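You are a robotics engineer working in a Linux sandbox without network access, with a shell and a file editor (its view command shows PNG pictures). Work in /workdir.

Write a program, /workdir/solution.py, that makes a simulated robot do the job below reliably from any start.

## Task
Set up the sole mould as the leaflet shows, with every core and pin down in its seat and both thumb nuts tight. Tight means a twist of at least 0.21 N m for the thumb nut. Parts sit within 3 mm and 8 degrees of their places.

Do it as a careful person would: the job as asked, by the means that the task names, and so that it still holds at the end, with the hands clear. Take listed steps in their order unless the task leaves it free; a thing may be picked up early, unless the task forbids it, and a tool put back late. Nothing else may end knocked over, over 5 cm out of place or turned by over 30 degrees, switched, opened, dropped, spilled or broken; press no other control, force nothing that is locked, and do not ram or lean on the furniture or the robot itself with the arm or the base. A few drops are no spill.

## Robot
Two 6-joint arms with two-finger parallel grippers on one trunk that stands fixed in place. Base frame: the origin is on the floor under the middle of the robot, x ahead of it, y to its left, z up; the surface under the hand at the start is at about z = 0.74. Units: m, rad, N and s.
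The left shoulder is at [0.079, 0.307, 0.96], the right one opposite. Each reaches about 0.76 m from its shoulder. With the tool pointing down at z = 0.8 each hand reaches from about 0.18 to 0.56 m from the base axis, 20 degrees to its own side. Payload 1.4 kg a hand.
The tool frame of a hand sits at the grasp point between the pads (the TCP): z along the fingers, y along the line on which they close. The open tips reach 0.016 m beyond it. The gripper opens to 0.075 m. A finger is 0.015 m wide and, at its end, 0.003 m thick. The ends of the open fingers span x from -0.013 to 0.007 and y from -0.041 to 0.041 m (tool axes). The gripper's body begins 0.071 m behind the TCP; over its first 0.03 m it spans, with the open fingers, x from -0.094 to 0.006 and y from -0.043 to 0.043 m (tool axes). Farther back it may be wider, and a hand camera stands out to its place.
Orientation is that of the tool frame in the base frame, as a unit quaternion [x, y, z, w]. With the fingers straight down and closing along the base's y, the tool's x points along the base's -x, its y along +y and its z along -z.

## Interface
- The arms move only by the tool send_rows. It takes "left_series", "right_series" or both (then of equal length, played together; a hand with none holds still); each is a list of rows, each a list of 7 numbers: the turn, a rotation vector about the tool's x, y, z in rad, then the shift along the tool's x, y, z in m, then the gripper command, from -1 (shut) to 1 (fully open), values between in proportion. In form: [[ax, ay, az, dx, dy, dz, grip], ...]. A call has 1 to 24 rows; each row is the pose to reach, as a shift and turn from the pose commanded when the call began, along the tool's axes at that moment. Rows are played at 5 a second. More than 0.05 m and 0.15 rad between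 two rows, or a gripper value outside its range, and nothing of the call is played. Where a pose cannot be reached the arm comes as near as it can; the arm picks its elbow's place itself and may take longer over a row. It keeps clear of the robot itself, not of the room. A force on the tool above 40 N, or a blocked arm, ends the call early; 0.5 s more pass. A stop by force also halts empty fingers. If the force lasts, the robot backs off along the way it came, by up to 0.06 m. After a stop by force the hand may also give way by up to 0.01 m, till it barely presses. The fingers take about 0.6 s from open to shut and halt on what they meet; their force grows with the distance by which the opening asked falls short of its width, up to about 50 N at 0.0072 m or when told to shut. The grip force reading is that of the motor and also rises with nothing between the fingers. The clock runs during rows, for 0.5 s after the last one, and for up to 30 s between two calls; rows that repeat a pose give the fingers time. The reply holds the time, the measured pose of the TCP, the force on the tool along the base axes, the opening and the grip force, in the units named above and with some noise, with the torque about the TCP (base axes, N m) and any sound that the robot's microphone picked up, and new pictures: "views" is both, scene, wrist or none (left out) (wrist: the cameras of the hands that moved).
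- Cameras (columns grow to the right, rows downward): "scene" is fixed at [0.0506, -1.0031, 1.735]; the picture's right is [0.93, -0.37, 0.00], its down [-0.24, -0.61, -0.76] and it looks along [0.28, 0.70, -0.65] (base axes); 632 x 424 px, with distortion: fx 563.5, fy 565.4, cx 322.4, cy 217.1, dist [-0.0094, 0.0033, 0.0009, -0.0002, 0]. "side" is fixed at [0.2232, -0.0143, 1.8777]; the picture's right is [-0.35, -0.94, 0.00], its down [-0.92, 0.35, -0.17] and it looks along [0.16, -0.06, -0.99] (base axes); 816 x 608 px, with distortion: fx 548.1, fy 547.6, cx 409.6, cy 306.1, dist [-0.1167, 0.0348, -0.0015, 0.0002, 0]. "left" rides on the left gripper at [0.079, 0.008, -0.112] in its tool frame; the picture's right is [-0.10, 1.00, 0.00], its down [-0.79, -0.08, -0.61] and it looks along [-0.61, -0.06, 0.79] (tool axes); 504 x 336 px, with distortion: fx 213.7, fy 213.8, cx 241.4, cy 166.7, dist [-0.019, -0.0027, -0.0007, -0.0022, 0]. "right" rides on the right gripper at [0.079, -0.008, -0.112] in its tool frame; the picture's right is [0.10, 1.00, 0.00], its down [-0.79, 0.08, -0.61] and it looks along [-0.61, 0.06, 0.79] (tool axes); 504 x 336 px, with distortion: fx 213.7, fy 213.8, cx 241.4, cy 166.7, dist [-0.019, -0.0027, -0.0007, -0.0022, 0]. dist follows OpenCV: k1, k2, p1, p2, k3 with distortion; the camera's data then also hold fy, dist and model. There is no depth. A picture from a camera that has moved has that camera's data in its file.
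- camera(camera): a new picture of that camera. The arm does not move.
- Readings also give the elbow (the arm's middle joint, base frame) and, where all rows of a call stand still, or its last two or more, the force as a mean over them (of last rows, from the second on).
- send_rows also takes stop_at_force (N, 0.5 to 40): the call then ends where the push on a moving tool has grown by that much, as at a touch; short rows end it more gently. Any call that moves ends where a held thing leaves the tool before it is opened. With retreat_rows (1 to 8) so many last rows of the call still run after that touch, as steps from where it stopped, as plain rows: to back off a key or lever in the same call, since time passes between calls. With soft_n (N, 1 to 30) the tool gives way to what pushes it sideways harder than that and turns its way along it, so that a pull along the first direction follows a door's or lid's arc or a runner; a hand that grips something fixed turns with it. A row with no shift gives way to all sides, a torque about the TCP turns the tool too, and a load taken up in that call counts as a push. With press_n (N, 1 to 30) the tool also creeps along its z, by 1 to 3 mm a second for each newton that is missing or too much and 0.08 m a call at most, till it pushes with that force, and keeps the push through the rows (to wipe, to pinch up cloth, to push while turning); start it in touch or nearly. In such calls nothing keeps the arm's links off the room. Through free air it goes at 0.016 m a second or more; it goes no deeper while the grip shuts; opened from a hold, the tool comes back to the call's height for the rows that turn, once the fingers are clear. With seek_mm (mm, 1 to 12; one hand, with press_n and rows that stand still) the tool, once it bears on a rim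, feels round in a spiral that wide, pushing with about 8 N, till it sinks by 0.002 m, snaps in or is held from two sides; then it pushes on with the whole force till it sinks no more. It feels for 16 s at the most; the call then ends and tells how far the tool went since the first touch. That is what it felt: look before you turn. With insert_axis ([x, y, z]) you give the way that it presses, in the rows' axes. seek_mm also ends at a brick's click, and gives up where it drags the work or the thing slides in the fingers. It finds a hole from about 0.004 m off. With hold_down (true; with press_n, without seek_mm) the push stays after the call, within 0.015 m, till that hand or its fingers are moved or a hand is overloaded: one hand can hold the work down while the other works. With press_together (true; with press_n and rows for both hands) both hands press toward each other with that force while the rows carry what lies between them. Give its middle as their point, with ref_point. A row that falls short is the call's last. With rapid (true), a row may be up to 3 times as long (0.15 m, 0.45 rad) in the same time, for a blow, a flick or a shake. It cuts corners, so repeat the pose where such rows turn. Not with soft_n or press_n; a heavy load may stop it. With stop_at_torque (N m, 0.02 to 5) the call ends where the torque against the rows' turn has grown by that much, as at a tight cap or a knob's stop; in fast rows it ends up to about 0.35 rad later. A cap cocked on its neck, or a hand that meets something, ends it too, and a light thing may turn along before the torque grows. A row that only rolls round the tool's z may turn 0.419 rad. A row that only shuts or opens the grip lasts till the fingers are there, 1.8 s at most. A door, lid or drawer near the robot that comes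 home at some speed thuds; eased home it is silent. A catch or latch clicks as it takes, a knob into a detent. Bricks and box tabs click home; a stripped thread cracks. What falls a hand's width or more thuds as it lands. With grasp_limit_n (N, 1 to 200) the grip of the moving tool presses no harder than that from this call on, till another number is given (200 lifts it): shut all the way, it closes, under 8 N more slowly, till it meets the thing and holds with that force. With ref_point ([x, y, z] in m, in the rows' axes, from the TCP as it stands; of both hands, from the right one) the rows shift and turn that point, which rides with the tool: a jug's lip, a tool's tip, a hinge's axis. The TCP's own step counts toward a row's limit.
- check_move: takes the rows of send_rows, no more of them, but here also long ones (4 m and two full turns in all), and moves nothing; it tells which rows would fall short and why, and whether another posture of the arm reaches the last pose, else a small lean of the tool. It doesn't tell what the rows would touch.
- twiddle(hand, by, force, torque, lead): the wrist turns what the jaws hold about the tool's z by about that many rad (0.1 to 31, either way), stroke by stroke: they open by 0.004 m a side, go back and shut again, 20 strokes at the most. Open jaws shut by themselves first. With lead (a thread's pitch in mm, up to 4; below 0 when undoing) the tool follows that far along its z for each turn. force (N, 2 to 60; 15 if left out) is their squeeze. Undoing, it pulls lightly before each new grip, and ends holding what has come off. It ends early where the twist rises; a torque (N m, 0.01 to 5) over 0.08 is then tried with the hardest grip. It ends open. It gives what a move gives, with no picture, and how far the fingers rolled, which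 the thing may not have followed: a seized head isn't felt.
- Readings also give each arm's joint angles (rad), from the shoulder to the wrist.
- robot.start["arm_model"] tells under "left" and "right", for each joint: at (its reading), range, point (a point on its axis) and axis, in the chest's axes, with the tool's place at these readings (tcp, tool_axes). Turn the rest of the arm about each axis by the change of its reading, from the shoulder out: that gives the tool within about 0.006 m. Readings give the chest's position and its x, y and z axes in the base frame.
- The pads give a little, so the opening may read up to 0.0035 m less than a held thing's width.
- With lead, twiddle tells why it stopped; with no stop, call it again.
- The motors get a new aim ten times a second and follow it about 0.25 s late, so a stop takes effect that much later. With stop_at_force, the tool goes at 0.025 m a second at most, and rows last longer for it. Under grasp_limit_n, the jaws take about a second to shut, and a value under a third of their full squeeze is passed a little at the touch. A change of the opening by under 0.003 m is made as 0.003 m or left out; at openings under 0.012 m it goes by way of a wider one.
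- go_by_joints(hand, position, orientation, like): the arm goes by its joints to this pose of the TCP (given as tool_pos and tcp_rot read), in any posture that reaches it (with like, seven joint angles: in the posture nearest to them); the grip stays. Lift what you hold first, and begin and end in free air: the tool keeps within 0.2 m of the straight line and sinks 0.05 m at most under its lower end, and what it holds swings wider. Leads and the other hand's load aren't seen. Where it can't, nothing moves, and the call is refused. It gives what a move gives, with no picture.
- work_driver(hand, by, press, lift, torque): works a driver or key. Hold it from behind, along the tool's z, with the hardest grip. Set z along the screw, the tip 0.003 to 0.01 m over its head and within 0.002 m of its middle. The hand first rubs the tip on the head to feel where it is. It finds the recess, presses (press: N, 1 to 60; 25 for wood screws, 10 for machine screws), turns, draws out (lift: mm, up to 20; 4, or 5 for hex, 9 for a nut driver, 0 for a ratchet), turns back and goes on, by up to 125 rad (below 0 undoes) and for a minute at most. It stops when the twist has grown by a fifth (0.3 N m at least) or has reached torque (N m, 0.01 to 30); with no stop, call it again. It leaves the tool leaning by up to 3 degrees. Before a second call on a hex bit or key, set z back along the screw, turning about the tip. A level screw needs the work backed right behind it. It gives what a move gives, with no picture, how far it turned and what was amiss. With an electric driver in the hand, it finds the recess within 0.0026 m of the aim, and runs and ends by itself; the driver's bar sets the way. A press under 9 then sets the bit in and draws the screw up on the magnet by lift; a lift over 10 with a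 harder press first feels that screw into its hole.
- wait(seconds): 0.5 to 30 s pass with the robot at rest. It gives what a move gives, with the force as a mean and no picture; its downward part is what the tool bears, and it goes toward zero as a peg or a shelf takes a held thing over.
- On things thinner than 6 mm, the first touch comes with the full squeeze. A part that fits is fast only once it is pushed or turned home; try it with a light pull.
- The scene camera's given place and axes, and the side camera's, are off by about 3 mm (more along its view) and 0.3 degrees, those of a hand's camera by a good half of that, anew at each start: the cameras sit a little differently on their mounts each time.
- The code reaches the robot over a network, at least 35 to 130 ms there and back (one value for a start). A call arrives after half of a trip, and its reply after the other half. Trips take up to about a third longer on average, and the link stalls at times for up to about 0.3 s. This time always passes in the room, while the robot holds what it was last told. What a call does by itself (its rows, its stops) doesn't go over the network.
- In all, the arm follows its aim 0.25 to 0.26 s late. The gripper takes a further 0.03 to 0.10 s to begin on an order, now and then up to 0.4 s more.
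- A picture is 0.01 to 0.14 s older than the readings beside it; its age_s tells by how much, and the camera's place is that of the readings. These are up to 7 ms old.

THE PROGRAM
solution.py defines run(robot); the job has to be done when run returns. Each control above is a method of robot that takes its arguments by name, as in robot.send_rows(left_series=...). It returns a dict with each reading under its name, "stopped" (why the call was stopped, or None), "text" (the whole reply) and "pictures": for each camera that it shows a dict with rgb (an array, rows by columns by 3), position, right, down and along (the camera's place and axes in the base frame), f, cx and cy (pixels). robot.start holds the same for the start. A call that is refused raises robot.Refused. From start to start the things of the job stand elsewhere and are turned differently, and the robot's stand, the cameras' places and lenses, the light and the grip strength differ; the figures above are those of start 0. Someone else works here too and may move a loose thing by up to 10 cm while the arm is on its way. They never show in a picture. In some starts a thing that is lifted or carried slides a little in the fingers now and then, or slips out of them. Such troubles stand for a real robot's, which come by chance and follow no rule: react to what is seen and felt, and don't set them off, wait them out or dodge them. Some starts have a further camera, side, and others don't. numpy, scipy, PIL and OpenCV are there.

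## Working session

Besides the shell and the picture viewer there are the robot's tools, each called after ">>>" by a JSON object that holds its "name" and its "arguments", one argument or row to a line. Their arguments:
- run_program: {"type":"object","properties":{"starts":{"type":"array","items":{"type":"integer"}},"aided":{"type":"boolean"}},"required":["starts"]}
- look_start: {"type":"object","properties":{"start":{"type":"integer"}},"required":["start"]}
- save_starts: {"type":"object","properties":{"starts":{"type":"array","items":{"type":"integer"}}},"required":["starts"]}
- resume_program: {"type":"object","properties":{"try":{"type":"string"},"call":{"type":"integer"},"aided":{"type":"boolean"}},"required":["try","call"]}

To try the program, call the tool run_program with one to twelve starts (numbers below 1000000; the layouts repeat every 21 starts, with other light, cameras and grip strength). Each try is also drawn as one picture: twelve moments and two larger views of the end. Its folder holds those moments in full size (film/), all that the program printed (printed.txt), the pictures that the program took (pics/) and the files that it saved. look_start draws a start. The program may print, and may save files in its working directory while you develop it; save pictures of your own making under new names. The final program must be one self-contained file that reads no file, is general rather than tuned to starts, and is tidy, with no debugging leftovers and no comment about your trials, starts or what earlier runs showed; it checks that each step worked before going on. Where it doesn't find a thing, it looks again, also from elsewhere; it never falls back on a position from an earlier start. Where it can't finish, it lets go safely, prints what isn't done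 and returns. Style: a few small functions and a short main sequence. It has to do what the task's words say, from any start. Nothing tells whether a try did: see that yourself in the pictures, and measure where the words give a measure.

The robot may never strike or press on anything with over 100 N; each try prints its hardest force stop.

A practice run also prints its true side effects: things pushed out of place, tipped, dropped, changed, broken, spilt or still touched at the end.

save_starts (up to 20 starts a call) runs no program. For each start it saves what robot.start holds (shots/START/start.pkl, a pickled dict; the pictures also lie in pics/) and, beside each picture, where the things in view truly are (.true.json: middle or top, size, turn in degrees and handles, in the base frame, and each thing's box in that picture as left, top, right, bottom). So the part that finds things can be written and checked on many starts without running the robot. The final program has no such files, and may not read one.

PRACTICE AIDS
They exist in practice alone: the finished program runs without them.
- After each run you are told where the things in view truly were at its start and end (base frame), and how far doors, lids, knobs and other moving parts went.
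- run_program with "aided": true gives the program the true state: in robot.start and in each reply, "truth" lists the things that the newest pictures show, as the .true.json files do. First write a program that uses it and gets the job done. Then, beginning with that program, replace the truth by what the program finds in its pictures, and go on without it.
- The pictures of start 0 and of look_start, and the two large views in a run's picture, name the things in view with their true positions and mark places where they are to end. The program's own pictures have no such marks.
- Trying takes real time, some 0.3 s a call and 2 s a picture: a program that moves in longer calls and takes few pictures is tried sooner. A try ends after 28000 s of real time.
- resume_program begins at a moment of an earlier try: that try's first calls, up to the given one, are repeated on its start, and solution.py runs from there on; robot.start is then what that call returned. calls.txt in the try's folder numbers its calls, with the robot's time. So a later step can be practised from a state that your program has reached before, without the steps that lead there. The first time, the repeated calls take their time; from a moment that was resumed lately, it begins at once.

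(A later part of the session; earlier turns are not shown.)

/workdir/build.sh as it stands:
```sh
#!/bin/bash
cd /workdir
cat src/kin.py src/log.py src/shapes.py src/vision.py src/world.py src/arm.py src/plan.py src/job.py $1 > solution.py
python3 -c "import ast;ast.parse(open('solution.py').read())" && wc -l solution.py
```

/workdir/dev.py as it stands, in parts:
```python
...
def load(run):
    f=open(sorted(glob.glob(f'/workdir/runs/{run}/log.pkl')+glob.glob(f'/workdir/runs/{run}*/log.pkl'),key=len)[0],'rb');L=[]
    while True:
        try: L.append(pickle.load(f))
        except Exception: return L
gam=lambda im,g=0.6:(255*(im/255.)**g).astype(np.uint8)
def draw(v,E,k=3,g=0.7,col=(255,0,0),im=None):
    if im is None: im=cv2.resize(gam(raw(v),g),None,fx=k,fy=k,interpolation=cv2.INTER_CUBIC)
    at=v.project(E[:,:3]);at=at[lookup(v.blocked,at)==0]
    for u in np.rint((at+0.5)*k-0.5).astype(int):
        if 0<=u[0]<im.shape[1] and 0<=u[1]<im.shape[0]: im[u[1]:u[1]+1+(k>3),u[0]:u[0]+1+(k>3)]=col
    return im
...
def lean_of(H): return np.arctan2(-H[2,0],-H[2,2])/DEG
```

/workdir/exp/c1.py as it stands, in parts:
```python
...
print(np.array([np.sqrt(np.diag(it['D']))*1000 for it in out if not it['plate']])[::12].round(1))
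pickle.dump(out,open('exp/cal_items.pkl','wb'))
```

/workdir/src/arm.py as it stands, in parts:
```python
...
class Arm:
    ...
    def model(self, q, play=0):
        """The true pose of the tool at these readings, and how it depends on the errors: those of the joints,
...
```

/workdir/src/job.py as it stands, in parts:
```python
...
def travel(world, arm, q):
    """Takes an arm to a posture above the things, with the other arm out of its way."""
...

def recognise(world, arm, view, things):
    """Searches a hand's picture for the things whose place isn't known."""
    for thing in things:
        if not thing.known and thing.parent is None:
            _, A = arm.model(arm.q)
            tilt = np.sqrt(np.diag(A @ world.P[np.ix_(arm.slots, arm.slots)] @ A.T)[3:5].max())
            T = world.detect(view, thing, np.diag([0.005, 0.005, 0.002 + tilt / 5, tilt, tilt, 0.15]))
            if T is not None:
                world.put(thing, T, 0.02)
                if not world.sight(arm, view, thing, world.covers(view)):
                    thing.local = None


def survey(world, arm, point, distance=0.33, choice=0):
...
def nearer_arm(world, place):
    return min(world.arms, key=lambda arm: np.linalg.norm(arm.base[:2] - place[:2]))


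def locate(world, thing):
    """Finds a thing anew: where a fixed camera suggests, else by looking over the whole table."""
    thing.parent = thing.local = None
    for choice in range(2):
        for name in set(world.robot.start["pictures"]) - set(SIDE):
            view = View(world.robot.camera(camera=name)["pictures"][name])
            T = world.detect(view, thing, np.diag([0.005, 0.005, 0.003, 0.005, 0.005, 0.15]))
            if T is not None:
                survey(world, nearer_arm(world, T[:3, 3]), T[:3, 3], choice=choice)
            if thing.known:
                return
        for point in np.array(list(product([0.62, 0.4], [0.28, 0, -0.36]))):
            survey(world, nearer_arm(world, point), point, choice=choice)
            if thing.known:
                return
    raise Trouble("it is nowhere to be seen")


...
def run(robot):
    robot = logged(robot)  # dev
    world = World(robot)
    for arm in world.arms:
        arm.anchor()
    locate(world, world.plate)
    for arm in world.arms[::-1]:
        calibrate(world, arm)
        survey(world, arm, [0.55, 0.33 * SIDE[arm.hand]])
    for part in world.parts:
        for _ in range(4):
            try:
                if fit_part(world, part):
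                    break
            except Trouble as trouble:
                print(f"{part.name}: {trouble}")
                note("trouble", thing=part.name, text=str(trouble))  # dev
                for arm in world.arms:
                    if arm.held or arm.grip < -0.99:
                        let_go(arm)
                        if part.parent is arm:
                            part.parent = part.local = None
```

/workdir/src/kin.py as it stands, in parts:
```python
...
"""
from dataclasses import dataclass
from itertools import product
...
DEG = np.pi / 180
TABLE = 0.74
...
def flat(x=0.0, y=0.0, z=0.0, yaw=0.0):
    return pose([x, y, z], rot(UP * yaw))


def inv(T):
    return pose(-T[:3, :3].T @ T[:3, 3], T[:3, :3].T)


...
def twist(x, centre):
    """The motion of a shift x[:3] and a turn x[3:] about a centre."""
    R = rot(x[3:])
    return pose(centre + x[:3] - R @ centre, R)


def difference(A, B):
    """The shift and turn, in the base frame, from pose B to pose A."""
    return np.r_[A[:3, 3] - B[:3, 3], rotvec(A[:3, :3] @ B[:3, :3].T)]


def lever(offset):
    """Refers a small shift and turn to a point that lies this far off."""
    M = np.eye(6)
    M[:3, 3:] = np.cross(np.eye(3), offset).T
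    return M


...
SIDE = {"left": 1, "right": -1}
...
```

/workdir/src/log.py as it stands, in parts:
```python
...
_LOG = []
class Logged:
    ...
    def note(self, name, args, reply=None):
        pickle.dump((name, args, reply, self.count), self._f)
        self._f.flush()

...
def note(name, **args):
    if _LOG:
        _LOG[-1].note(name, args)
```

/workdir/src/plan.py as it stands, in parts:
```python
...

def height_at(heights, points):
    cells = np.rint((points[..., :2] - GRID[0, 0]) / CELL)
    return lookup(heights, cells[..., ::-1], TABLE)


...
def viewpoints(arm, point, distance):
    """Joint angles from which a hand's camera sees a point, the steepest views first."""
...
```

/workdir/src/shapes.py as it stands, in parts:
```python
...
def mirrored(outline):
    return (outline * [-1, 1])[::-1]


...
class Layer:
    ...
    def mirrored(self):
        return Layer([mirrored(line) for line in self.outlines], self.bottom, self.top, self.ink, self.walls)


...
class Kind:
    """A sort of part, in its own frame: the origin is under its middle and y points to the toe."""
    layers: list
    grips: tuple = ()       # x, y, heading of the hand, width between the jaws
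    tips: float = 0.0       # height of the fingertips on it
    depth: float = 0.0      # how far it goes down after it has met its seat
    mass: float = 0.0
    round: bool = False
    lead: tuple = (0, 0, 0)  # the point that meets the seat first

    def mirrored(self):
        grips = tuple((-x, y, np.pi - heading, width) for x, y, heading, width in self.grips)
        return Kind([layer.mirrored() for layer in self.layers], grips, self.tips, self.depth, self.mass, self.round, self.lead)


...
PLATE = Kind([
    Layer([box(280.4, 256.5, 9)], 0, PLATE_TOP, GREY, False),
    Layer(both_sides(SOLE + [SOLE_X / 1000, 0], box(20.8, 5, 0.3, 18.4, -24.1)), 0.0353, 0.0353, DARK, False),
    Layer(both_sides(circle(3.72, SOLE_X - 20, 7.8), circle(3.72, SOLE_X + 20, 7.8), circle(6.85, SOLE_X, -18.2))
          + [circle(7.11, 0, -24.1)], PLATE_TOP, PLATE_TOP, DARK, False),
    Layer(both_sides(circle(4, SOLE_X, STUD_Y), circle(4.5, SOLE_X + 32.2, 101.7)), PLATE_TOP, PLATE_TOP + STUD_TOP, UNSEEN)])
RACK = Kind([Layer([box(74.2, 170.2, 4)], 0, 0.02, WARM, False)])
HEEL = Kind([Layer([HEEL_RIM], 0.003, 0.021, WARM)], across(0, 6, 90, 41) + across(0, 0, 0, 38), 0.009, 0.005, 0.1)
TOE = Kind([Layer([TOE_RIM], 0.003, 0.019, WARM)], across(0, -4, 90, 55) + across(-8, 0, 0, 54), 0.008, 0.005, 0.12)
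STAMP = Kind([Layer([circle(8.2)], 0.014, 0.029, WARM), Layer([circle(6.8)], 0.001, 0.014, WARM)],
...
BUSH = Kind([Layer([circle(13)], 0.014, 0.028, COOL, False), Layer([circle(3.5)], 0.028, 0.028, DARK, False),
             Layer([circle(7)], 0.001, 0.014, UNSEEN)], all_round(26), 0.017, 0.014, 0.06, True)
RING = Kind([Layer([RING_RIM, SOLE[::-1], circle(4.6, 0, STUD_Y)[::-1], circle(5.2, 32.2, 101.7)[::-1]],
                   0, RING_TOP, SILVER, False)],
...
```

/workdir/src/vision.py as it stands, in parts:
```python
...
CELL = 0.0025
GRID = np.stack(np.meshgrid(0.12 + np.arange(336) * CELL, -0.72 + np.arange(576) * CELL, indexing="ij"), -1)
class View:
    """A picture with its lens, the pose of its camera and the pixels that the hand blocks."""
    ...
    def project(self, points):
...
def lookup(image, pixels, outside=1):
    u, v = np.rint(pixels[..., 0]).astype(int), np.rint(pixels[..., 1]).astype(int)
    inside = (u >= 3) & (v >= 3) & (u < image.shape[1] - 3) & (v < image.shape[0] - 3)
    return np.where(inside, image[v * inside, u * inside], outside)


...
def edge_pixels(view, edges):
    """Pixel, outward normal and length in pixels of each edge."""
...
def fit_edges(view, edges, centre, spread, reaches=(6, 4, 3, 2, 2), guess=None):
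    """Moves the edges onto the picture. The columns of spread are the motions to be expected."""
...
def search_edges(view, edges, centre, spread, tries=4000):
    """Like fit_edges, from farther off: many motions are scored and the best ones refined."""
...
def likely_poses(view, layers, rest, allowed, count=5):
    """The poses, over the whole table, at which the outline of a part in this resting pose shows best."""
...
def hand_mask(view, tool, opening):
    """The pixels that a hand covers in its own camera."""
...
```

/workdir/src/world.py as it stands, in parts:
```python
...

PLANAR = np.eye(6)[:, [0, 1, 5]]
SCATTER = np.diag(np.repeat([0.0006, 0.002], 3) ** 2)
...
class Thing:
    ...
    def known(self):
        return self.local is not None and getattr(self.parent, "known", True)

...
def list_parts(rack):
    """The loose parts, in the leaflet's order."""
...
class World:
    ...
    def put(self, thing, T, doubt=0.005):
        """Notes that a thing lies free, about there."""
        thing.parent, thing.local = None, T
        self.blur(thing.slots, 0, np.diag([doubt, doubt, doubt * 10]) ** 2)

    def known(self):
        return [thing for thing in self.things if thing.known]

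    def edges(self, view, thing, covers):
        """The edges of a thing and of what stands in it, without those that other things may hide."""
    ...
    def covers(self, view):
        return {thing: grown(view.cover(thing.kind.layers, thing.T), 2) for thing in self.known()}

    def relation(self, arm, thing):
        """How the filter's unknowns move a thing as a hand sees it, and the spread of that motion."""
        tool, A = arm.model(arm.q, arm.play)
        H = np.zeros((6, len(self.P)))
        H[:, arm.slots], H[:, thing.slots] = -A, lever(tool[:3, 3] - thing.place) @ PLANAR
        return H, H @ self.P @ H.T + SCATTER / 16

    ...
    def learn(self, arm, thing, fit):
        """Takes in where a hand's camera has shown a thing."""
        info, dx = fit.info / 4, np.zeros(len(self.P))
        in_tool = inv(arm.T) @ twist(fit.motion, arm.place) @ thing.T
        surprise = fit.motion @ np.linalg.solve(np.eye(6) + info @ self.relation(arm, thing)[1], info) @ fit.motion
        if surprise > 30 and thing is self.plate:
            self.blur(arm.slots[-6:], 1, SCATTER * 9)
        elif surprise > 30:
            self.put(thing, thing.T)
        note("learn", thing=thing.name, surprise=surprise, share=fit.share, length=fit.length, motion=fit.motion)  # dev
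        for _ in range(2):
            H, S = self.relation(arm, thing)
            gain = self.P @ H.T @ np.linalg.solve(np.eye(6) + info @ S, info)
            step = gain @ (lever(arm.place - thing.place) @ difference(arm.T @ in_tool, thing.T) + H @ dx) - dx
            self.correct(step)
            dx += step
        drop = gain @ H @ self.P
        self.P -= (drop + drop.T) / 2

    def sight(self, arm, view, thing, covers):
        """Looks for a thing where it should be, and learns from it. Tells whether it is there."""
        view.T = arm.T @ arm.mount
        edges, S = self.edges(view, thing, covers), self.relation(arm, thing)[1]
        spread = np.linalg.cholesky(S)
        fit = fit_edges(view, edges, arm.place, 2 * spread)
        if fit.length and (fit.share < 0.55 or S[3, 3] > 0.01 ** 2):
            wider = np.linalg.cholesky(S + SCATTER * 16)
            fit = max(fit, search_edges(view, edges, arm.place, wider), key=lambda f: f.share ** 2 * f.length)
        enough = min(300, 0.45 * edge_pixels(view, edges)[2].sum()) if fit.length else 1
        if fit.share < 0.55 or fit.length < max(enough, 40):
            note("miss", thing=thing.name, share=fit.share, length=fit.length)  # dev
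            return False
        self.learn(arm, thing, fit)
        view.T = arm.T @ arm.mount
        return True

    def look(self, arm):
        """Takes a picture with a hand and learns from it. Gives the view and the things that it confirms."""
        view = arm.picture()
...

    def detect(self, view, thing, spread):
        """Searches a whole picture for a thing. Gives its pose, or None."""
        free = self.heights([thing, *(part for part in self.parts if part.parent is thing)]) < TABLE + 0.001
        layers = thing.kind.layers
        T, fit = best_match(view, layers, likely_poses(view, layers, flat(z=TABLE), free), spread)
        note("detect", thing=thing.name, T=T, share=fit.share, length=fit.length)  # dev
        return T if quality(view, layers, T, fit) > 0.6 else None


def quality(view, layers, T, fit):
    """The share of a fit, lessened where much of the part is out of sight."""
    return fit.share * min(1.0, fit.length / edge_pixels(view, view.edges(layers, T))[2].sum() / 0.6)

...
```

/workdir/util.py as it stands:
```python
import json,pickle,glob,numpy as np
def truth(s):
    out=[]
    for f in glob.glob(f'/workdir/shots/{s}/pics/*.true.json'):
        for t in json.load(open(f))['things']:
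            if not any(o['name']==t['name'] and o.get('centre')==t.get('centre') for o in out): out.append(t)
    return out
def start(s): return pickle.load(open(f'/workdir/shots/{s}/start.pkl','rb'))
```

>>> {"name": "run_program", "arguments": {
  "starts": [4,6,12],
  "aided": true
}}

```text
start 4: the program ran to its end; ended at 182 s after 117 calls; force stops 0; side effects: none; picture: runs/008_start4/film.png
truly, at the start (base frame, m): heel core middle [0.493, 0.278, 0.75], turned -101.0 degrees; left toe core middle [0.571, 0.377, 0.749], turned -99.0 degrees; size stamp middle [0.471, -0.449, 0.761], turned -69.0 degrees; strap pin middle [0.512, -0.433, 0.761], turned -69.0 degrees; strap pin middle [0.527, -0.471, 0.761], turned -69.0 degrees; left mould ring middle [0.506, 0.169, 0.749], turned -98.0 degrees; heel core middle [0.387, 0.287, 0.75], turned -49.0 degrees; right toe core middle [0.575, 0.292, 0.749], turned -114.0 degrees; size stamp middle [0.485, -0.486, 0.761], turned -69.0 degrees; strap pin middle [0.55, -0.419, 0.761], turned -69.0 degrees; strap pin middle [0.564, -0.456, 0.761], turned -69.0 degrees; right mould ring middle [0.658, -0.293, 0.749], turned -85.0 degrees; sprue bush middle [0.596, -0.423, 0.76], turned -69.0 degrees; thumb nut middle [0.669, 0.255, 0.747], turned -81.0 degrees; thumb nut middle [0.67, 0.333, 0.747], turned -71.0 degrees; pin rack middle [0.536, -0.446, 0.75], turned -69.0 degrees
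truly, at the end (base frame, m): heel core middle [0.493, 0.278, 0.75], turned -101.0 degrees; left toe core middle [0.571, 0.377, 0.749], turned -99.0 degrees; size stamp middle [0.471, -0.449, 0.761], turned -69.0 degrees; strap pin middle [0.512, -0.433, 0.761], turned -69.0 degrees; strap pin middle [0.527, -0.471, 0.761], turned -69.0 degrees; left mould ring middle [0.506, 0.169, 0.749], turned -98.0 degrees; heel core middle [0.387, 0.287, 0.75], turned -49.0 degrees; right toe core middle [0.575, 0.292, 0.749], turned -114.0 degrees; size stamp middle [0.485, -0.486, 0.761], turned -69.0 degrees; strap pin middle [0.55, -0.419, 0.761], turned -69.0 degrees; strap pin middle [0.564, -0.456, 0.761], turned -69.0 degrees; right mould ring middle [0.658, -0.293, 0.749], turned -85.0 degrees; sprue bush middle [0.596, -0.423, 0.76], turned -69.0 degrees; thumb nut middle [0.466, -0.106, 0.786], turned -139.0 degrees; thumb nut middle [0.396, 0.129, 0.747], turned -114.0 degrees; pin rack middle [0.536, -0.446, 0.75], turned -69.0 degrees
left heel core: no grip reaches it
left heel core: no grip reaches it
left heel core: no grip reaches it
left heel core: no grip reaches it
right heel core: no grip reaches it
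right heel core: no grip reaches it
right heel core: no grip reaches it
right heel core: no grip reaches it
left toe core: no grip reaches it
left toe core: no grip reaches it
left toe core: no grip reaches it
left toe core: no grip reaches it
right toe core: no grip reaches it
right toe core: no grip reaches it
right toe core: no grip reaches it
right toe core: no grip reaches it
left size stamp: no grip reaches it
left size stamp: no grip reaches it
left size stamp: no grip reaches it
left size stamp: no grip reaches it
right size stamp: no grip reaches it
right size stamp: no grip reaches it
right size stamp: no grip reaches it
right size stamp: no grip reaches it
left strap pin of the left sole: no grip reaches it
left strap pin of the left sole: no grip reaches it
left strap pin of the left sole: no grip reaches it
left strap pin of the left sole: no grip reaches it
right strap pin of the left sole: no grip reaches it
right strap pin of the left sole: no grip reaches it
right strap pin of the left sole: no grip reaches it
right strap pin of the left sole: no grip reaches it
left strap pin of the right sole: no grip reaches it
left strap pin of the right sole: no grip reaches it
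left strap pin of the right sole: no grip reaches it
left strap pin of the right sole: no grip reaches it
right strap pin of the right sole: no grip reaches it
right strap pin of the right sole: no grip reaches it
right strap pin of the right sole: no grip reaches it
right strap pin of the right sole: no grip reaches it
sprue bush: no grip reaches it
sprue bush: no grip reaches it
sprue bush: no grip reaches it
sprue bush: no grip reaches it
left ring: no grip reaches it
left ring: no grip reaches it
left ring: no grip reaches it
left ring: no grip reaches it
right ring: no grip reaches it
right ring: no grip reaches it
right ring: no grip reaches it
right ring: no grip reaches it

start 6: the program ran to its end; ended at 218 s after 109 calls; force stops 0; side effects: none; picture: runs/008_start6/film.png
truly, at the start (base frame, m): heel core middle [0.41, 0.268, 0.75], turned -99.0 degrees; left toe core middle [0.574, 0.384, 0.749], turned -88.0 degrees; size stamp middle [0.496, -0.457, 0.761], turned -63.0 degrees; strap pin middle [0.535, -0.436, 0.761], turned -63.0 degrees; strap pin middle [0.553, -0.472, 0.761], turned -63.0 degrees; left mould ring middle [0.526, 0.177, 0.749], turned -90.0 degrees; heel core middle [0.459, 0.367, 0.75], turned -43.0 degrees; right toe core middle [0.575, 0.305, 0.749], turned -109.0 degrees; size stamp middle [0.514, -0.492, 0.761], turned -63.0 degrees; strap pin middle [0.571, -0.418, 0.761], turned -63.0 degrees; strap pin middle [0.589, -0.454, 0.761], turned -63.0 degrees; right mould ring middle [0.46, -0.266, 0.749], turned -112.0 degrees; sprue bush middle [0.617, -0.417, 0.76], turned -63.0 degrees; thumb nut middle [0.692, 0.298, 0.747], turned -83.0 degrees; thumb nut middle [0.663, 0.397, 0.747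], turned -81.0 degrees; pin rack middle [0.56, -0.446, 0.75], turned -63.0 degrees
truly, at the end (base frame, m): heel core middle [0.525, -0.119, 0.776], turned -90.0 degrees; left toe core middle [0.574, 0.384, 0.749], turned -88.0 degrees; size stamp middle [0.496, -0.457, 0.761], turned -63.0 degrees; strap pin middle [0.535, -0.436, 0.761], turned -63.0 degrees; strap pin middle [0.553, -0.472, 0.761], turned -63.0 degrees; left mould ring middle [0.526, 0.177, 0.749], turned -90.0 degrees; heel core middle [0.459, 0.367, 0.75], turned -43.0 degrees; right toe core middle [0.575, 0.305, 0.749], turned -109.0 degrees; size stamp middle [0.514, -0.492, 0.761], turned -63.0 degrees; strap pin middle [0.571, -0.418, 0.761], turned -63.0 degrees; strap pin middle [0.589, -0.454, 0.761], turned -63.0 degrees; right mould ring middle [0.46, -0.266, 0.749], turned -112.0 degrees; sprue bush middle [0.617, -0.417, 0.76], turned -63.0 degrees; thumb nut middle [0.692, 0.298, 0.747], turned -83.0 degrees; thumb nut middle [0.663, 0.397, 0.747], turned -81.0 degrees; pin rack middle [0.56, -0.446, 0.75], turned -63.0 degrees
left heel core: no grip reaches it
left heel core: no grip reaches it
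left heel core: no grip reaches it
left heel core: no grip reaches it
left toe core: no grip reaches it
left toe core: no grip reaches it
left toe core: no grip reaches it
left toe core: no grip reaches it
right toe core: no grip reaches it
right toe core: no grip reaches it
right toe core: no grip reaches it
right toe core: no grip reaches it
left size stamp: no grip reaches it
left size stamp: no grip reaches it
left size stamp: no grip reaches it
left size stamp: no grip reaches it
right size stamp: no grip reaches it
right size stamp: no grip reaches it
right size stamp: no grip reaches it
right size stamp: no grip reaches it
left strap pin of the left sole: no grip reaches it
left strap pin of the left sole: no grip reaches it
left strap pin of the left sole: no grip reaches it
left strap pin of the left sole: no grip reaches it
right strap pin of the left sole: no grip reaches it
right strap pin of the left sole: no grip reaches it
right strap pin of the left sole: no grip reaches it
right strap pin of the left sole: no grip reaches it
left strap pin of the right sole: no grip reaches it
left strap pin of the right sole: no grip reaches it
left strap pin of the right sole: no grip reaches it
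left strap pin of the right sole: no grip reaches it
right strap pin of the right sole: no grip reaches it
right strap pin of the right sole: no grip reaches it
right strap pin of the right sole: no grip reaches it
right strap pin of the right sole: no grip reaches it
sprue bush: no grip reaches it
sprue bush: no grip reaches it
sprue bush: no grip reaches it
sprue bush: no grip reaches it
left ring: no grip reaches it
left ring: no grip reaches it
left ring: no grip reaches it
left ring: no grip reaches it
right ring: no grip reaches it
right ring: no grip reaches it
right ring: no grip reaches it
right ring: no grip reaches it
left thumb nut: it is not where it was
left thumb nut: no grip reaches it
left thumb nut: no grip reaches it
left thumb nut: no grip reaches it
right thumb nut: it is not where it was
right thumb nut: it is not where it was
right thumb nut: no grip reaches it
right thumb nut: no grip reaches it

start 12: the program ran to its end; ended at 217 s after 95 calls; force stops 0; side effects: none; picture: runs/008_start12/film.png
truly, at the start (base frame, m): heel core middle [0.39, 0.225, 0.75], turned -136.0 degrees; left toe core middle [0.58, 0.396, 0.749], turned -53.0 degrees; size stamp middle [0.472, -0.393, 0.761], turned -120.0 degrees; strap pin middle [0.51, -0.416, 0.761], turned -120.0 degrees; strap pin middle [0.49, -0.45, 0.761], turned -120.0 degrees; left mould ring middle [0.567, 0.16, 0.749], turned -84.0 degrees; heel core middle [0.415, 0.384, 0.75], turned -96.0 degrees; right toe core middle [0.553, 0.28, 0.749], turned -82.0 degrees; size stamp middle [0.452, -0.428, 0.761], turned -120.0 degrees; strap pin middle [0.545, -0.436, 0.761], turned -120.0 degrees; strap pin middle [0.525, -0.47, 0.761], turned -120.0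 degrees; right mould ring middle [0.592, -0.242, 0.749], turned -99.0 degrees; sprue bush middle [0.571, -0.474, 0.76], turned -120.0 degrees; thumb nut middle [0.684, 0.258, 0.747], turned -91.0 degrees; thumb nut middle [0.654, 0.32, 0.747], turned -52.0 degrees; pin rack middle [0.516, -0.442, 0.75], turned -120.0 degrees
truly, at the end (base frame, m): heel core middle [0.39, 0.225, 0.75], turned -136.0 degrees; left toe core middle [0.58, 0.396, 0.749], turned -53.0 degrees; size stamp middle [0.472, -0.393, 0.761], turned -120.0 degrees; strap pin middle [0.51, -0.416, 0.761], turned -120.0 degrees; strap pin middle [0.49, -0.45, 0.761], turned -120.0 degrees; left mould ring middle [0.567, 0.16, 0.749], turned -84.0 degrees; heel core middle [0.415, 0.384, 0.75], turned -96.0 degrees; right toe core middle [0.553, 0.28, 0.749], turned -82.0 degrees; size stamp middle [0.452, -0.428, 0.761], turned -120.0 degrees; strap pin middle [0.545, -0.436, 0.761], turned -120.0 degrees; strap pin middle [0.525, -0.47, 0.761], turned -120.0 degrees; right mould ring middle [0.592, -0.242, 0.749], turned -99.0 degrees; sprue bush middle [0.571, -0.474, 0.76], turned -120.0 degrees; thumb nut middle [0.684, 0.258, 0.747], turned -91.0 degrees; thumb nut middle [0.654, 0.32, 0.747], turned -52.0 degrees; leaflet middle [0.838, 0.078, 0.873], turned -84.0 degrees
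left heel core: no grip reaches it
left heel core: no grip reaches it
left heel core: no grip reaches it
left heel core: no grip reaches it
right heel core: no grip reaches it
right heel core: no grip reaches it
right heel core: no grip reaches it
right heel core: no grip reaches it
left toe core: no grip reaches it
left toe core: no grip reaches it
left toe core: no grip reaches it
left toe core: no grip reaches it
right toe core: no grip reaches it
right toe core: no grip reaches it
right toe core: no grip reaches it
right toe core: no grip reaches it
left size stamp: no grip reaches it
left size stamp: no grip reaches it
left size stamp: no grip reaches it
left size stamp: no grip reaches it
right size stamp: no grip reaches it
right size stamp: no grip reaches it
right size stamp: no grip reaches it
right size stamp: no grip reaches it
left strap pin of the left sole: no grip reaches it
left strap pin of the left sole: no grip reaches it
left strap pin of the left sole: no grip reaches it
left strap pin of the left sole: no grip reaches it
right strap pin of the left sole: no grip reaches it
right strap pin of the left sole: no grip reaches it
right strap pin of the left sole: no grip reaches it
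right strap pin of the left sole: no grip reaches it
left strap pin of the right sole: no grip reaches it
left strap pin of the right sole: no grip reaches it
left strap pin of the right sole: no grip reaches it
left strap pin of the right sole: no grip reaches it
right strap pin of the right sole: no grip reaches it
right strap pin of the right sole: no grip reaches it
right strap pin of the right sole: no grip reaches it
right strap pin of the right sole: no grip reaches it
sprue bush: no grip reaches it
sprue bush: no grip reaches it
sprue bush: no grip reaches it
sprue bush: no grip reaches it
left ring: no grip reaches it
left ring: no grip reaches it
left ring: no grip reaches it
left ring: no grip reaches it
right ring: no grip reaches it
right ring: no grip reaches it
right ring: no grip reaches it
right ring: no grip reaches it
left thumb nut: it is not where it was
left thumb nut: it is not where it was
left thumb nut: it is not where it was
left thumb nut: it is not where it was
right thumb nut: it is not where it was
right thumb nut: it is not where it was
right thumb nut: it is not where it was
right thumb nut: it is not where it was
```

```bash
cd /workdir; cat >> dev.py <<'E'
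def fmt(x,k=1000,d=1): return '['+' '.join(f'{v*k:.{d}f}' for v in x)+']'
def xyz(T): return fmt(T[:3,3])+f' yaw {np.arctan2(T[1,0],T[0,0])/DEG:.0f} tilt {np.arccos(np.clip(T[2,2],-1,1))/DEG:.1f}'
def story(run,a=0,b=10**9,kinds=None,L=None):
    for n,g,r,c in L or load(run):
        if not a<=c<=b: continue
        if r and r.get('stopped'): print(c,'STOPPED',r['stopped'])
        if r and n!='start':
            for k in r:
                if 'sound' in k or 'heard' in k: print(c,k,r[k])
        if kinds and n not in kinds.split(): continue
        if n=='learn': print(c,n,g['thing'],f"sur {g['surprise']:.0f} sh {g['share']:.2f} len {g['length']:.0f}",fmt(g['motion']))
        elif n=='state': print(c,n,g['hand'][0],fmt(g['tool'][:3,3]),'q',fmt(g['q'],1000,0),'lag',fmt(g['aim']-g['rest'],1000,0),f"{g['opening']*1000:.1f}")
        elif n=='plan': print(c,n,g['thing'],g['hand'],f"lean {lean_of(g['hold']):.0f} head {g['grip'][2]/DEG:.0f} cost {g['cost']:.1f}",g['final'])
        elif n=='look': print(c,n,g['hand'],g['seen'])
        elif r is None and n!='send':
            print(c,n,*[f'{k}='+(xyz(v) if getattr(v,'shape',0)==(4,4) else fmt(v) if isinstance(v,np.ndarray) else f'{v:.3g}' if isinstance(v,float) else str(v)) for k,v in g.items() if k not in('weighted','q','hand','held')])
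KINDS={t.name:t.kind for t in list_parts(None)};KINDS.update({'plate':PLATE,'pin rack':RACK})
def looks(run,L=None):
    out={};pic=None
    for n,g,r,c in L or load(run):
        if n=='camera': pic=r['pictures'][g['camera']];tr=r.get('truth')
        if n=='look': out[c]=dict(g,pic=pic,truth=tr,c=c)
    return out
def view_of(g):
    v=View(g['pic']);v.T=g['cam'];v.blocked=hand_mask(v,g['tool'],g['opening']);return v
def overlay(g,k=2,crop=None,lines=True,gm=0.7):
    v=view_of(g);im=cv2.resize(gam(g['pic']['rgb'],gm),None,fx=k,fy=k,interpolation=cv2.INTER_CUBIC)
    if lines:
        for n,T in g['things'].items(): draw(v,v.edges(KINDS[n].layers,T),k,im=im,col=(0,255,255) if n==g['held'] else (255,0,0))
    if crop: im=np.ascontiguousarray(im[crop[1]*k:crop[3]*k,crop[0]*k:crop[2]*k])
    cv2.putText(im,str(g['c']),(3,16),0,0.6,(255,255,0),2);return im
E
cat > /tmp/a.py <<'E'
from dev import *
story('008_start4',0,32,'learn miss detect plan')
K=looks('008_start4');g=K[max(c for c in K if c<32)]
for n,T in g['things'].items(): print(n,xyz(T))
E
python3 - < /tmp/a.py
```

```text
3 detect thing=plate T=[584.3 -54.5 736.7] yaw -90 tilt 0.3 share=0.841 length=764
6 detect thing=plate T=[582.6 -41.6 745.4] yaw -86 tilt 2.5 share=0.869 length=1.19e+03
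6 learn plate sur 0 sh 0.87 len 1186 [0.0 -0.0 0.0 0.0 0.0 0.0]
6 detect thing=pin rack T=[546.3 343.3 733.8] yaw -6 tilt 0.2 share=0.455 length=147
6 detect thing=left heel core T=[471.4 277.9 739.8] yaw -96 tilt 0.0 share=0.958 length=80.3
6 learn left heel core sur 0 sh 0.96 len 80 [0.6 1.0 -0.0 -0.9 -0.8 1.6]
6 detect thing=right heel core T=[470.0 268.1 744.9] yaw -98 tilt 0.0 share=0.909 length=81.8
6 miss thing=right heel core share=0 length=0
6 detect thing=left toe core T=[552.6 304.9 740.0] yaw 162 tilt 0.1 share=0.917 length=83.6
6 learn left toe core sur 0 sh 0.92 len 84 [-0.2 -0.1 -0.1 0.3 -0.6 -0.2]
6 detect thing=right toe core T=[541.5 387.0 740.0] yaw -5 tilt 0.0 share=0.797 length=81.7
6 learn right toe core sur 0 sh 0.94 len 64 [12.5 0.7 0.1 -1.4 -0.1 23.7]
6 detect thing=left ring T=[494.8 174.0 738.3] yaw -91 tilt 0.6 share=0.936 length=547
6 learn left ring sur 0 sh 0.99 len 495 [-6.7 0.9 -1.0 1.1 -10.5 -17.2]
6 detect thing=right ring T=[680.2 -277.2 753.9] yaw -81 tilt 1.6 share=0.901 length=730
6 learn right ring sur 1 sh 0.91 len 730 [-0.6 -0.8 -1.0 0.8 -4.6 3.0]
6 detect thing=left thumb nut T=[524.8 354.1 745.5] yaw 144 tilt 0.0 share=0.659 length=54
6 miss thing=left thumb nut share=0 length=0
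6 detect thing=right thumb nut T=[524.8 354.1 745.5] yaw 144 tilt 0.0 share=0.659 length=54
6 miss thing=right thumb nut share=0 length=0
8 learn plate sur 9 sh 0.92 len 1230 [3.8 -0.2 0.8 9.9 10.1 2.7]
8 learn left heel core sur 1 sh 0.97 len 90 [5.9 1.4 0.0 0.6 -0.1 17.1]
8 learn left ring sur 6 sh 0.98 len 628 [-8.3 -1.1 -0.2 3.2 -8.3 -26.3]
8 learn right ring sur 2 sh 0.92 len 660 [-0.2 0.3 -0.6 0.4 -1.9 1.8]
10 learn plate sur 4 sh 0.97 len 1468 [-1.6 -0.0 -1.6 6.5 -3.0 0.7]
10 miss thing=right ring share=0 length=0
12 learn plate sur 8 sh 0.86 len 1417 [0.9 -0.5 1.9 -8.3 -2.8 -9.8]
12 learn left toe core sur 1 sh 0.85 len 101 [-18.5 -0.2 0.1 1.9 -0.8 -49.2]
12 learn left ring sur 21 sh 0.93 len 388 [1.9 -0.8 -0.0 4.2 -9.9 1.2]
12 miss thing=right ring share=0.774 length=297
14 learn plate sur 7 sh 0.97 len 1486 [0.3 -0.6 1.3 0.9 10.6 16.4]
14 miss thing=left ring share=0.788 length=28.8
16 miss thing=plate share=0.956 length=71.2
16 learn right ring sur 28 sh 0.95 len 673 [2.1 -4.9 -1.5 -17.5 -2.0 5.9]
16 detect thing=pin rack T=[539.9 -434.0 759.6] yaw -69 tilt 0.3 share=0.684 length=373
16 learn pin rack sur 20 sh 0.68 len 706 [-1.2 -3.3 -5.1 5.7 -17.1 8.1]
16 detect thing=right heel core T=[892.3 -390.0 740.5] yaw -3 tilt 0.0 share=0.484 length=107
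16 detect thing=left thumb nut T=[834.0 11.8 740.1] yaw -1 tilt 0.0 share=0.524 length=75.3
16 detect thing=right thumb nut T=[834.0 11.8 740.1] yaw -1 tilt 0.0 share=0.524 length=75.3
19 learn plate sur 6 sh 0.96 len 1011 [9.2 -9.1 3.7 -12.6 36.7 9.0]
19 miss thing=left heel core share=0.97 length=40.5
19 learn left toe core sur 11 sh 0.76 len 98 [-56.6 26.0 1.2 8.1 -0.3 -198.3]
19 learn left ring sur 48 sh 0.94 len 587 [-6.3 -1.4 -0.2 8.5 -13.0 -28.2]
21 learn plate sur 6 sh 0.96 len 1276 [0.8 1.9 -3.2 6.5 7.0 -0.4]
21 miss thing=left heel core share=0 length=0
21 miss thing=left toe core share=0 length=0
21 miss thing=left ring share=0.998 length=182
23 learn plate sur 8 sh 0.85 len 1467 [-1.7 0.2 1.5 -10.4 -4.9 2.0]
23 miss thing=left ring share=0.887 length=30.9
23 learn right ring sur 14 sh 0.97 len 502 [0.2 1.8 -1.0 0.2 -8.2 -3.5]
25 learn plate sur 4 sh 0.96 len 1451 [0.2 1.3 0.6 -7.7 0.4 -0.4]
25 miss thing=left ring share=0.987 length=271
25 learn right ring sur 5 sh 0.99 len 443 [-0.6 1.8 -1.4 -2.2 -5.2 -1.1]
27 learn left heel core sur 8 sh 0.96 len 102 [4.2 8.8 0.6 3.2 -3.6 -20.8]
27 learn left toe core sur 6 sh 0.71 len 137 [-0.3 -4.7 0.4 1.2 -1.7 18.2]
27 learn right toe core sur 1 sh 0.85 len 128 [2.9 1.2 -1.1 -1.4 1.6 36.3]
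27 learn left ring sur 35 sh 1.00 len 542 [-1.6 -2.7 -0.0 18.4 -11.9 -28.9]
27 detect thing=right heel core T=[386.4 292.2 736.3] yaw -48 tilt 0.0 share=0.773 length=109
27 learn right heel core sur 0 sh 0.80 len 109 [0.2 -1.2 -0.4 -0.8 -0.3 -9.5]
27 detect thing=left thumb nut T=[672.6 342.3 741.2] yaw -18 tilt 0.0 share=0.999 length=82.1
27 learn left thumb nut sur 0 sh 1.00 len 82 [-0.5 1.5 0.3 1.2 -1.3 -12.2]
27 detect thing=right thumb nut T=[672.1 261.9 741.6] yaw 161 tilt 0.0 share=0.99 length=88.5
27 learn right thumb nut sur 0 sh 1.00 len 89 [13.0 22.5 0.4 1.1 -1.8 -161.1]
27 plan left thumb nut left lean 34 head 15 cost 2.1 True
29 miss thing=plate share=0.0487 length=25
29 miss thing=left ring share=0.952 length=38.5
29 learn left thumb nut sur 14 sh 0.79 len 154 [1.3 2.4 7.1 6.0 -11.8 -607.4]
29 learn right thumb nut sur 1 sh 0.97 len 149 [-0.6 0.3 2.1 1.3 -3.8 -17.9]
31 miss thing=plate share=0.39 length=374
31 miss thing=left toe core share=0.494 length=202
31 miss thing=right toe core share=0.709 length=56.1
31 miss thing=left ring share=0.907 length=256
31 learn left thumb nut sur 8 sh 0.90 len 148 [-4.7 -1.4 2.7 5.0 -7.2 35.5]
31 learn right thumb nut sur 0 sh 0.84 len 114 [2.5 1.9 1.1 0.5 -3.5 -50.0]
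plate [584.7 -44.2 745.4] yaw -89 tilt 2.5
pin rack [545.8 -437.7 759.6] yaw -69 tilt 0.3
left heel core [493.1 283.5 739.8] yaw -99 tilt 0.0
right heel core [386.7 292.5 736.3] yaw -48 tilt 0.0
left toe core [573.9 299.6 740.0] yaw 153 tilt 0.1
right toe core [569.6 387.0 740.0] yaw -5 tilt 0.0
left size stamp [480.7 -441.4 765.4] yaw -69 tilt 0.3
right size stamp [495.2 -478.7 765.5] yaw -69 tilt 0.3
left strap pin of the left sole [521.8 -425.6 765.5] yaw -69 tilt 0.3
right strap pin of the left sole [536.2 -462.9 765.6] yaw -69 tilt 0.3
left strap pin of the right sole [559.1 -411.1 765.6] yaw -69 tilt 0.3
right strap pin of the right sole [573.5 -448.4 765.7] yaw -69 tilt 0.3
sprue bush [605.5 -414.6 765.8] yaw -69 tilt 0.3
left ring [509.0 175.0 738.3] yaw -99 tilt 0.6
right ring [668.0 -285.1 753.9] yaw -85 tilt 1.6
left thumb nut [672.6 342.1 741.2] yaw -45 tilt 0.0
right thumb nut [671.4 261.7 741.6] yaw 162 tilt 0.0
```

```bash
cd /workdir; cat > ed.py <<'E'
def sub(f,a,b,n=1):
    p=f'/workdir/src/{f}.py';s=open(p).read()
    assert s.count(a)>=1,(f,a)
    assert n==0 or s.count(a)==n,(f,a,s.count(a))
    open(p,'w').write(s.replace(a,b))
def fn(f,name,new):
    """replaces a function or method"""
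    import ast
    p=f'/workdir/src/{f}.py';s=open(p).read();L=s.split('\n')
    N=[n for n in ast.walk(ast.parse(s)) if isinstance(n,(ast.FunctionDef,ast.ClassDef)) and n.name==name]
    assert len(N)==1,(name,len(N));n=N[0]
    a=min([n.lineno]+[d.lineno for d in n.decorator_list])-1;b=n.end_lineno
    if not new:
        while L[a-1]=='': a-=1
    open(p,'w').write('\n'.join(L[:a]+(new.strip('\n').split('\n') if new else [])+L[b:]))
E
python3 - <<'E'
from ed import *
sub('world',"""        H[:, arm.slots], H[:, thing.slots] = -A, lever(tool[:3, 3] - thing.place) @ PLANAR
        return H, H @ self.P @ H.T + SCATTER / 16""","""        H[:, arm.slots], H[:, thing.slots] = -lever(thing.place - tool[:3, 3]) @ A, PLANAR
        rest = H[:, arm.slots[-6:]]
        return H, H @ self.P @ H.T + rest @ SCATTER @ rest.T * scatter""")
sub('world',"def relation(self, arm, thing):","def relation(self, arm, thing, scatter=1 / 16):")
sub('world',"twist(fit.motion, arm.place) @ thing.T","twist(fit.motion, thing.place) @ thing.T")
sub('world',"lever(arm.place - thing.place) @ difference(arm.T @ in_tool","difference(arm.T @ in_tool")
sub('world',"doubt * 10]","0 if thing.kind.round else doubt * 5]")
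fn('world','sight','''
    def sight(self, arm, view, thing, covers):
        """Looks for a thing where it should be, and learns from it. Tells whether it is there."""
        edges, S = self.edges(view, thing, covers), self.relation(arm, thing)[1]
        at, _, size = edge_pixels(view, edges)
        enough = np.clip(0.45 * size.sum(), 40, 200)
        if size @ (lookup(view.blocked, at) == 0) < enough:
            return False
        fit = fit_edges(view, edges, thing.place, 2 * np.linalg.cholesky(S))
        if fit.share < MATCH or S[3, 3] > 0.01 ** 2:
            wider = np.linalg.cholesky(self.relation(arm, thing, 16)[1])
            fit = max(fit, search_edges(view, edges, thing.place, wider), key=lambda f: f.share ** 2 * f.length)
        if fit.share < MATCH or fit.length < 0.8 * enough:
            note("miss", thing=thing.name, share=fit.share, length=fit.length)  # dev
            return False
        self.learn(arm, thing, fit)
        view.T = arm.T @ arm.mount
        return True
''')
sub('world',"PLANAR = ","MATCH = 0.58\nPLANAR = ")
fn('world','detect','''
    def detect(self, view, thing, spread):
        """Searches a whole picture for a thing that lies on the table. Gives its pose, or None."""
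        heights = self.heights([thing, *(part for part in self.parts if part.parent is thing)])
        layers, eye = thing.kind.layers, view.T[:3, 3]
        for score, T in matches(view, layers, likely_poses(view, layers, flat(z=TABLE), heights < TABLE + 0.001), spread):
            note("detect", thing=thing.name, T=T, score=score)  # dev
            if score > 0.62 and height_at(heights, T[:3, 3]) < TABLE + 0.001 and not is_mirror_image(view, thing.kind, T):
                place = eye + (T[:3, 3] - eye) * (TABLE - eye[2]) / (T[2, 3] - eye[2])
                return flat(*place, yaw_of(T))
        return None
''')
fn('world','quality','''
def height_at(heights, points):
    return lookup(heights, ((points[..., :2] - GRID[0, 0]) / CELL)[..., ::-1], TABLE)
''')
fn('plan','height_at','')
fn('world','best_match','''
def matches(view, layers, poses, spread):
    """The poses, refined and scored, the best first. A part that is much out of sight scores less."""
    scored = []
    for T, fit in (refine(view, layers, T, spread) for T in poses):
        whole = edge_pixels(view, view.edges(layers, T))[2].sum()
        scored.append((fit.share * min(1.0, fit.length / whole / 0.6), T))
    return sorted(scored, key=lambda match: -match[0])


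def is_mirror_image(view, kind, T):
    """Tells whether the toe core at a pose is really that of the other foot."""
    if not kind.twin:
        return False
    poses, spread = [T @ flat(yaw=k * np.pi / 2) for k in range(4)], np.diag([0.003, 0.003, 0.002, 0.005, 0.005, 0.15])
    own, other = (matches(view, k.layers, poses, spread)[0][0] for k in (kind, kind.mirrored()))
    note("mirror", own=own, other=other)  # dev
    return other > own
''')
sub('kin','def inv(T):','def yaw_of(T):\n    return np.arctan2(T[1, 0], T[0, 0])\n\n\ndef inv(T):')
sub('kin','import dataclass','import dataclass, replace')
sub('shapes',"""        return Kind([layer.mirrored() for layer in self.layers], grips, self.tips, self.depth, self.mass, self.round, self.lead)""","""        return replace(self, layers=[layer.mirrored() for layer in self.layers], grips=grips)""")
sub('shapes',"seat first\n","seat first\n    twin: bool = False      # its mirror image looks much like it\n")
sub('shapes',"0.009, 0.005, 0.1)","0.012, 0.01, 0.1)")
sub('shapes',"0.008, 0.005, 0.12)","0.0105, 0.01, 0.12, twin=True)")
sub('job',"""                print(f"{part.name}: {trouble}")\n""","")
E
cat > /tmp/a.py <<'E'
from dev import *
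import dev
items=pickle.load(open('exp/cal_items.pkl','rb'))
res=[]
N=[];dev._LOG.append(type('L',(),{'note':lambda s,n,a:N.append(a)})())
for it in items:
    v=it['v'];v.rgb=v.smooth;v.blocked=it['blocked']
    for t in it['tr']:
        if 'toe' in t['name']:
            T=flat(*t['centre'][:2],TABLE,t['yaw']*DEG);k=KINDS[t['name']];at=v.project(v.edges(k.layers,T)[:,:3]);f=(lookup(v.blocked,at)==0).mean()
            if f>0.6:
                is_mirror_image(v,k,T);res.append((np.linalg.norm(T[:3,3]-v.T[:3,3]),f,N[-1]['own'],N[-1]['other']))
print(np.array(sorted(res)).round(2).T)
E
python3 - < /tmp/a.py
```

```text
[[0.19 0.2  0.21 0.21 0.21 0.22 0.22 0.22 0.22 0.22 0.22 0.22 0.23 0.23 0.23 0.23 0.23 0.24 0.24 0.24 0.24 0.24 0.24 0.24 0.25 0.25 0.25 0.25 0.25 0.25 0.26 0.26 0.26 0.26 0.26 0.26 0.26 0.26 0.26
  0.26 0.27 0.27 0.27 0.27 0.28 0.28 0.28 0.28 0.28 0.29 0.29 0.29 0.29 0.29 0.29 0.3  0.3  0.31 0.31 0.31 0.31 0.32 0.32 0.32 0.32 0.33 0.33 0.33 0.33 0.34 0.34 0.35 0.36 0.36 0.36 0.4  0.41 0.41
  0.41 0.41 0.42 0.43 0.44 0.44 0.45 0.45 0.46 0.47 0.47 0.47 0.48 0.48 0.49 0.49 0.5  0.5  0.5  0.5  0.51 0.52 0.52 0.52 0.52 0.53 0.53 0.53 0.54 0.54 0.55 0.55 0.55 0.56 0.56 0.56 0.57 0.58 0.58
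  0.58 0.59 0.6  0.6  0.6  0.61 0.62 0.64 0.66 0.67 0.67 0.67 0.75 0.8  0.87 0.9  0.91 0.99]
 [1.   1.   1.   1.   1.   1.   0.63 0.88 1.   1.   1.   1.   1.   1.   1.   1.   1.   0.72 1.   1.   1.   0.68 1.   1.   1.   1.   1.   1.   1.   1.   1.   1.   1.   0.61 1.   0.63 0.9  1.   1.
  1.   1.   1.   1.   0.75 1.   0.88 1.   0.72 1.   1.   1.   0.64 0.64 1.   0.86 0.81 0.79 0.8  0.68 1.   1.   1.   0.77 1.   1.   0.72 1.   1.   0.79 1.   0.76 1.   1.   0.73 0.66 1.   1.   1.
  1.   0.99 1.   0.66 0.75 1.   0.8  1.   1.   1.   1.   0.9  0.81 1.   1.   1.   1.   0.65 0.87 1.   0.96 1.   1.   1.   1.   0.93 1.   1.   0.86 1.   0.68 0.67 1.   1.   0.89 1.   1.   1.   1.
  1.   1.   1.   1.   1.   1.   0.76 1.   1.   1.   0.93 1.   1.   1.   0.91 0.66 1.   1.  ]
 [0.89 0.89 0.89 0.84 0.9  0.84 0.73 0.87 0.91 0.75 0.91 0.9  0.67 0.8  0.94 0.99 0.9  0.89 0.99 0.88 0.96 0.87 0.86 0.98 0.81 0.86 0.88 0.84 0.85 1.   0.98 0.98 0.9  0.75 0.89 0.79 0.83 0.91 0.91
  0.85 0.87 0.91 0.91 0.69 0.8  0.73 0.9  0.79 0.9  0.83 0.88 0.67 0.87 0.91 0.95 0.94 0.92 0.87 0.84 0.92 0.93 0.84 0.8  0.9  0.89 0.89 0.75 0.9  0.88 0.86 0.94 0.89 0.93 0.88 0.86 0.89 0.94 0.89
  0.92 0.97 0.95 0.96 0.87 0.96 0.82 0.97 0.9  0.91 0.94 0.98 0.94 0.9  0.59 0.96 0.93 0.91 0.84 0.93 0.95 0.87 0.97 0.95 0.93 0.96 0.92 0.95 0.93 0.97 0.98 0.93 0.96 0.69 0.94 0.92 0.83 0.79 0.79
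  0.85 0.85 0.8  0.81 0.7  0.98 0.97 0.68 0.93 0.87 0.91 0.97 0.73 0.83 0.83 0.87 0.81 0.76]
 [0.66 0.63 0.69 0.63 0.69 0.62 0.46 0.62 0.63 0.57 0.61 0.64 0.5  0.61 0.71 0.65 0.64 0.62 0.66 0.62 0.66 0.74 0.62 0.71 0.68 0.65 0.65 0.65 0.62 0.7  0.7  0.69 0.6  0.53 0.71 0.52 0.67 0.71 0.68
  0.73 0.64 0.7  0.65 0.68 0.68 0.56 0.67 0.64 0.71 0.67 0.69 0.67 0.62 0.69 0.75 0.87 0.91 0.76 0.67 0.71 0.84 0.68 0.75 0.76 0.68 0.58 0.63 0.69 0.8  0.69 0.91 0.72 0.74 0.75 0.66 0.72 0.76 0.77
  0.8  0.85 0.83 0.97 0.66 0.83 0.75 0.84 0.76 0.84 0.87 0.89 0.7  0.85 0.59 0.93 0.86 0.82 0.8  0.89 0.86 0.77 0.9  0.94 0.87 0.82 0.88 0.8  0.92 0.86 1.   0.89 0.93 0.65 0.77 0.83 0.78 0.75 0.85
  0.89 0.8  0.78 0.76 0.69 0.95 0.95 0.61 0.9  0.84 0.91 0.96 0.72 0.81 0.84 0.86 0.79 0.76]]
```

```bash
cd /workdir; python3 - <<'E'
from ed import *
sub('shapes',"0.012, 0.01, 0.1)","0.01, 0.01, 0.1)")
sub('shapes',"0.0105, 0.01, 0.12,","0.009, 0.01, 0.12,")
fn('world','detect','''
    def detect(self, view, thing, tilt, within):
        """Searches a whole picture for a thing that lies on the table. Gives the poses that match it."""
        heights = self.heights([thing, *(part for part in self.parts if part.parent is thing)])
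        layers, eye = thing.kind.layers, view.T[:3, 3]
        allowed = (heights < TABLE + 0.001) & (np.hypot(np.linalg.norm(GRID - eye[:2], axis=2), eye[2] - TABLE) < within)
        spread = np.diag([0.005, 0.005, 0.002 + tilt / 5, tilt, tilt, 0.15])
        found = matches(view, layers, likely_poses(view, layers, flat(z=TABLE), allowed), spread)
        note("detect", thing=thing.name, T=found[0][1], score=found[0][0])  # dev
        return [flat(*eye + (T[:3, 3] - eye) * (TABLE - eye[2]) / (T[2, 3] - eye[2]), yaw_of(T))
                for score, T in found if score > thing.kind.match and height_at(heights, T[:3, 3]) < TABLE + 0.001]
''')
fn('world','is_mirror_image','''
def may_be_twin(view, kind, T):
    """Tells whether the toe core at a pose could be that of the other foot."""
    poses, spread = [T @ flat(yaw=k * np.pi / 2) for k in range(4)], np.diag([0.003, 0.003, 0.002, 0.005, 0.005, 0.15])
    return matches(view, kind.mirrored().layers, poses, spread)[0][0] > matches(view, kind.layers, [T], spread)[0][0] - 0.08
''')
sub('shapes',"much like it\n","much like it\n    match: float = 0.75     # the share of its outline that has to show where it is found anew\n")
sub('shapes',"UNSEEN)])","UNSEEN)],\n    match=0.6)")
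sub('shapes',"WARM, False)])","WARM, False)], match=0.6)")
fn('job','recognise','''
def recognise(world, arm, view, things):
    """Searches a hand's picture for the things whose place isn't known."""
    for thing in things:
        if thing.local is None:
            A = arm.model(arm.q)[1][3:5]
            tilt = np.sqrt(np.max(A @ world.P[np.ix_(arm.slots, arm.slots)] @ A.T))
            for T in world.detect(view, thing, tilt, 0.45):
                world.put(thing, T, 0.01)
                if not (thing.kind.twin and may_be_twin(view, thing.kind, T)) and world.sight(arm, view, thing, world.covers(view)):
                    break
                thing.local = None
''')
sub('job',"""            T = world.detect(view, thing, np.diag([0.005, 0.005, 0.003, 0.005, 0.005, 0.15]))
            if T is not None:
                survey(world, nearer_arm(world, T[:3, 3]), T[:3, 3], choice=choice)
            if thing.known:
                return""","""            for T in world.detect(view, thing, 0.005, np.inf)[:1]:
                survey(world, nearer_arm(world, T[:3, 3]), T[:3, 3], [thing], choice)
            if thing.known:
                return""")
sub('job',"point, choice=choice)","point, [thing], choice)")
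fn('job','survey','''
def survey(world, arm, point, things, choice=0):
    views = viewpoints(arm, np.r_[point[:2], TABLE], 0.3)
    if views:
        travel(world, arm, views[choice * 7 % len(views)])
        recognise(world, arm, world.look(arm)[0], things)
''')
sub('job',"0.33 * SIDE[arm.hand]])","0.33 * SIDE[arm.hand]], world.things)")
sub('job',"np.arctan2(T[1, 0], T[0, 0])","yaw_of(T)")
E
./build.sh
```

```text
1275 solution.py
```

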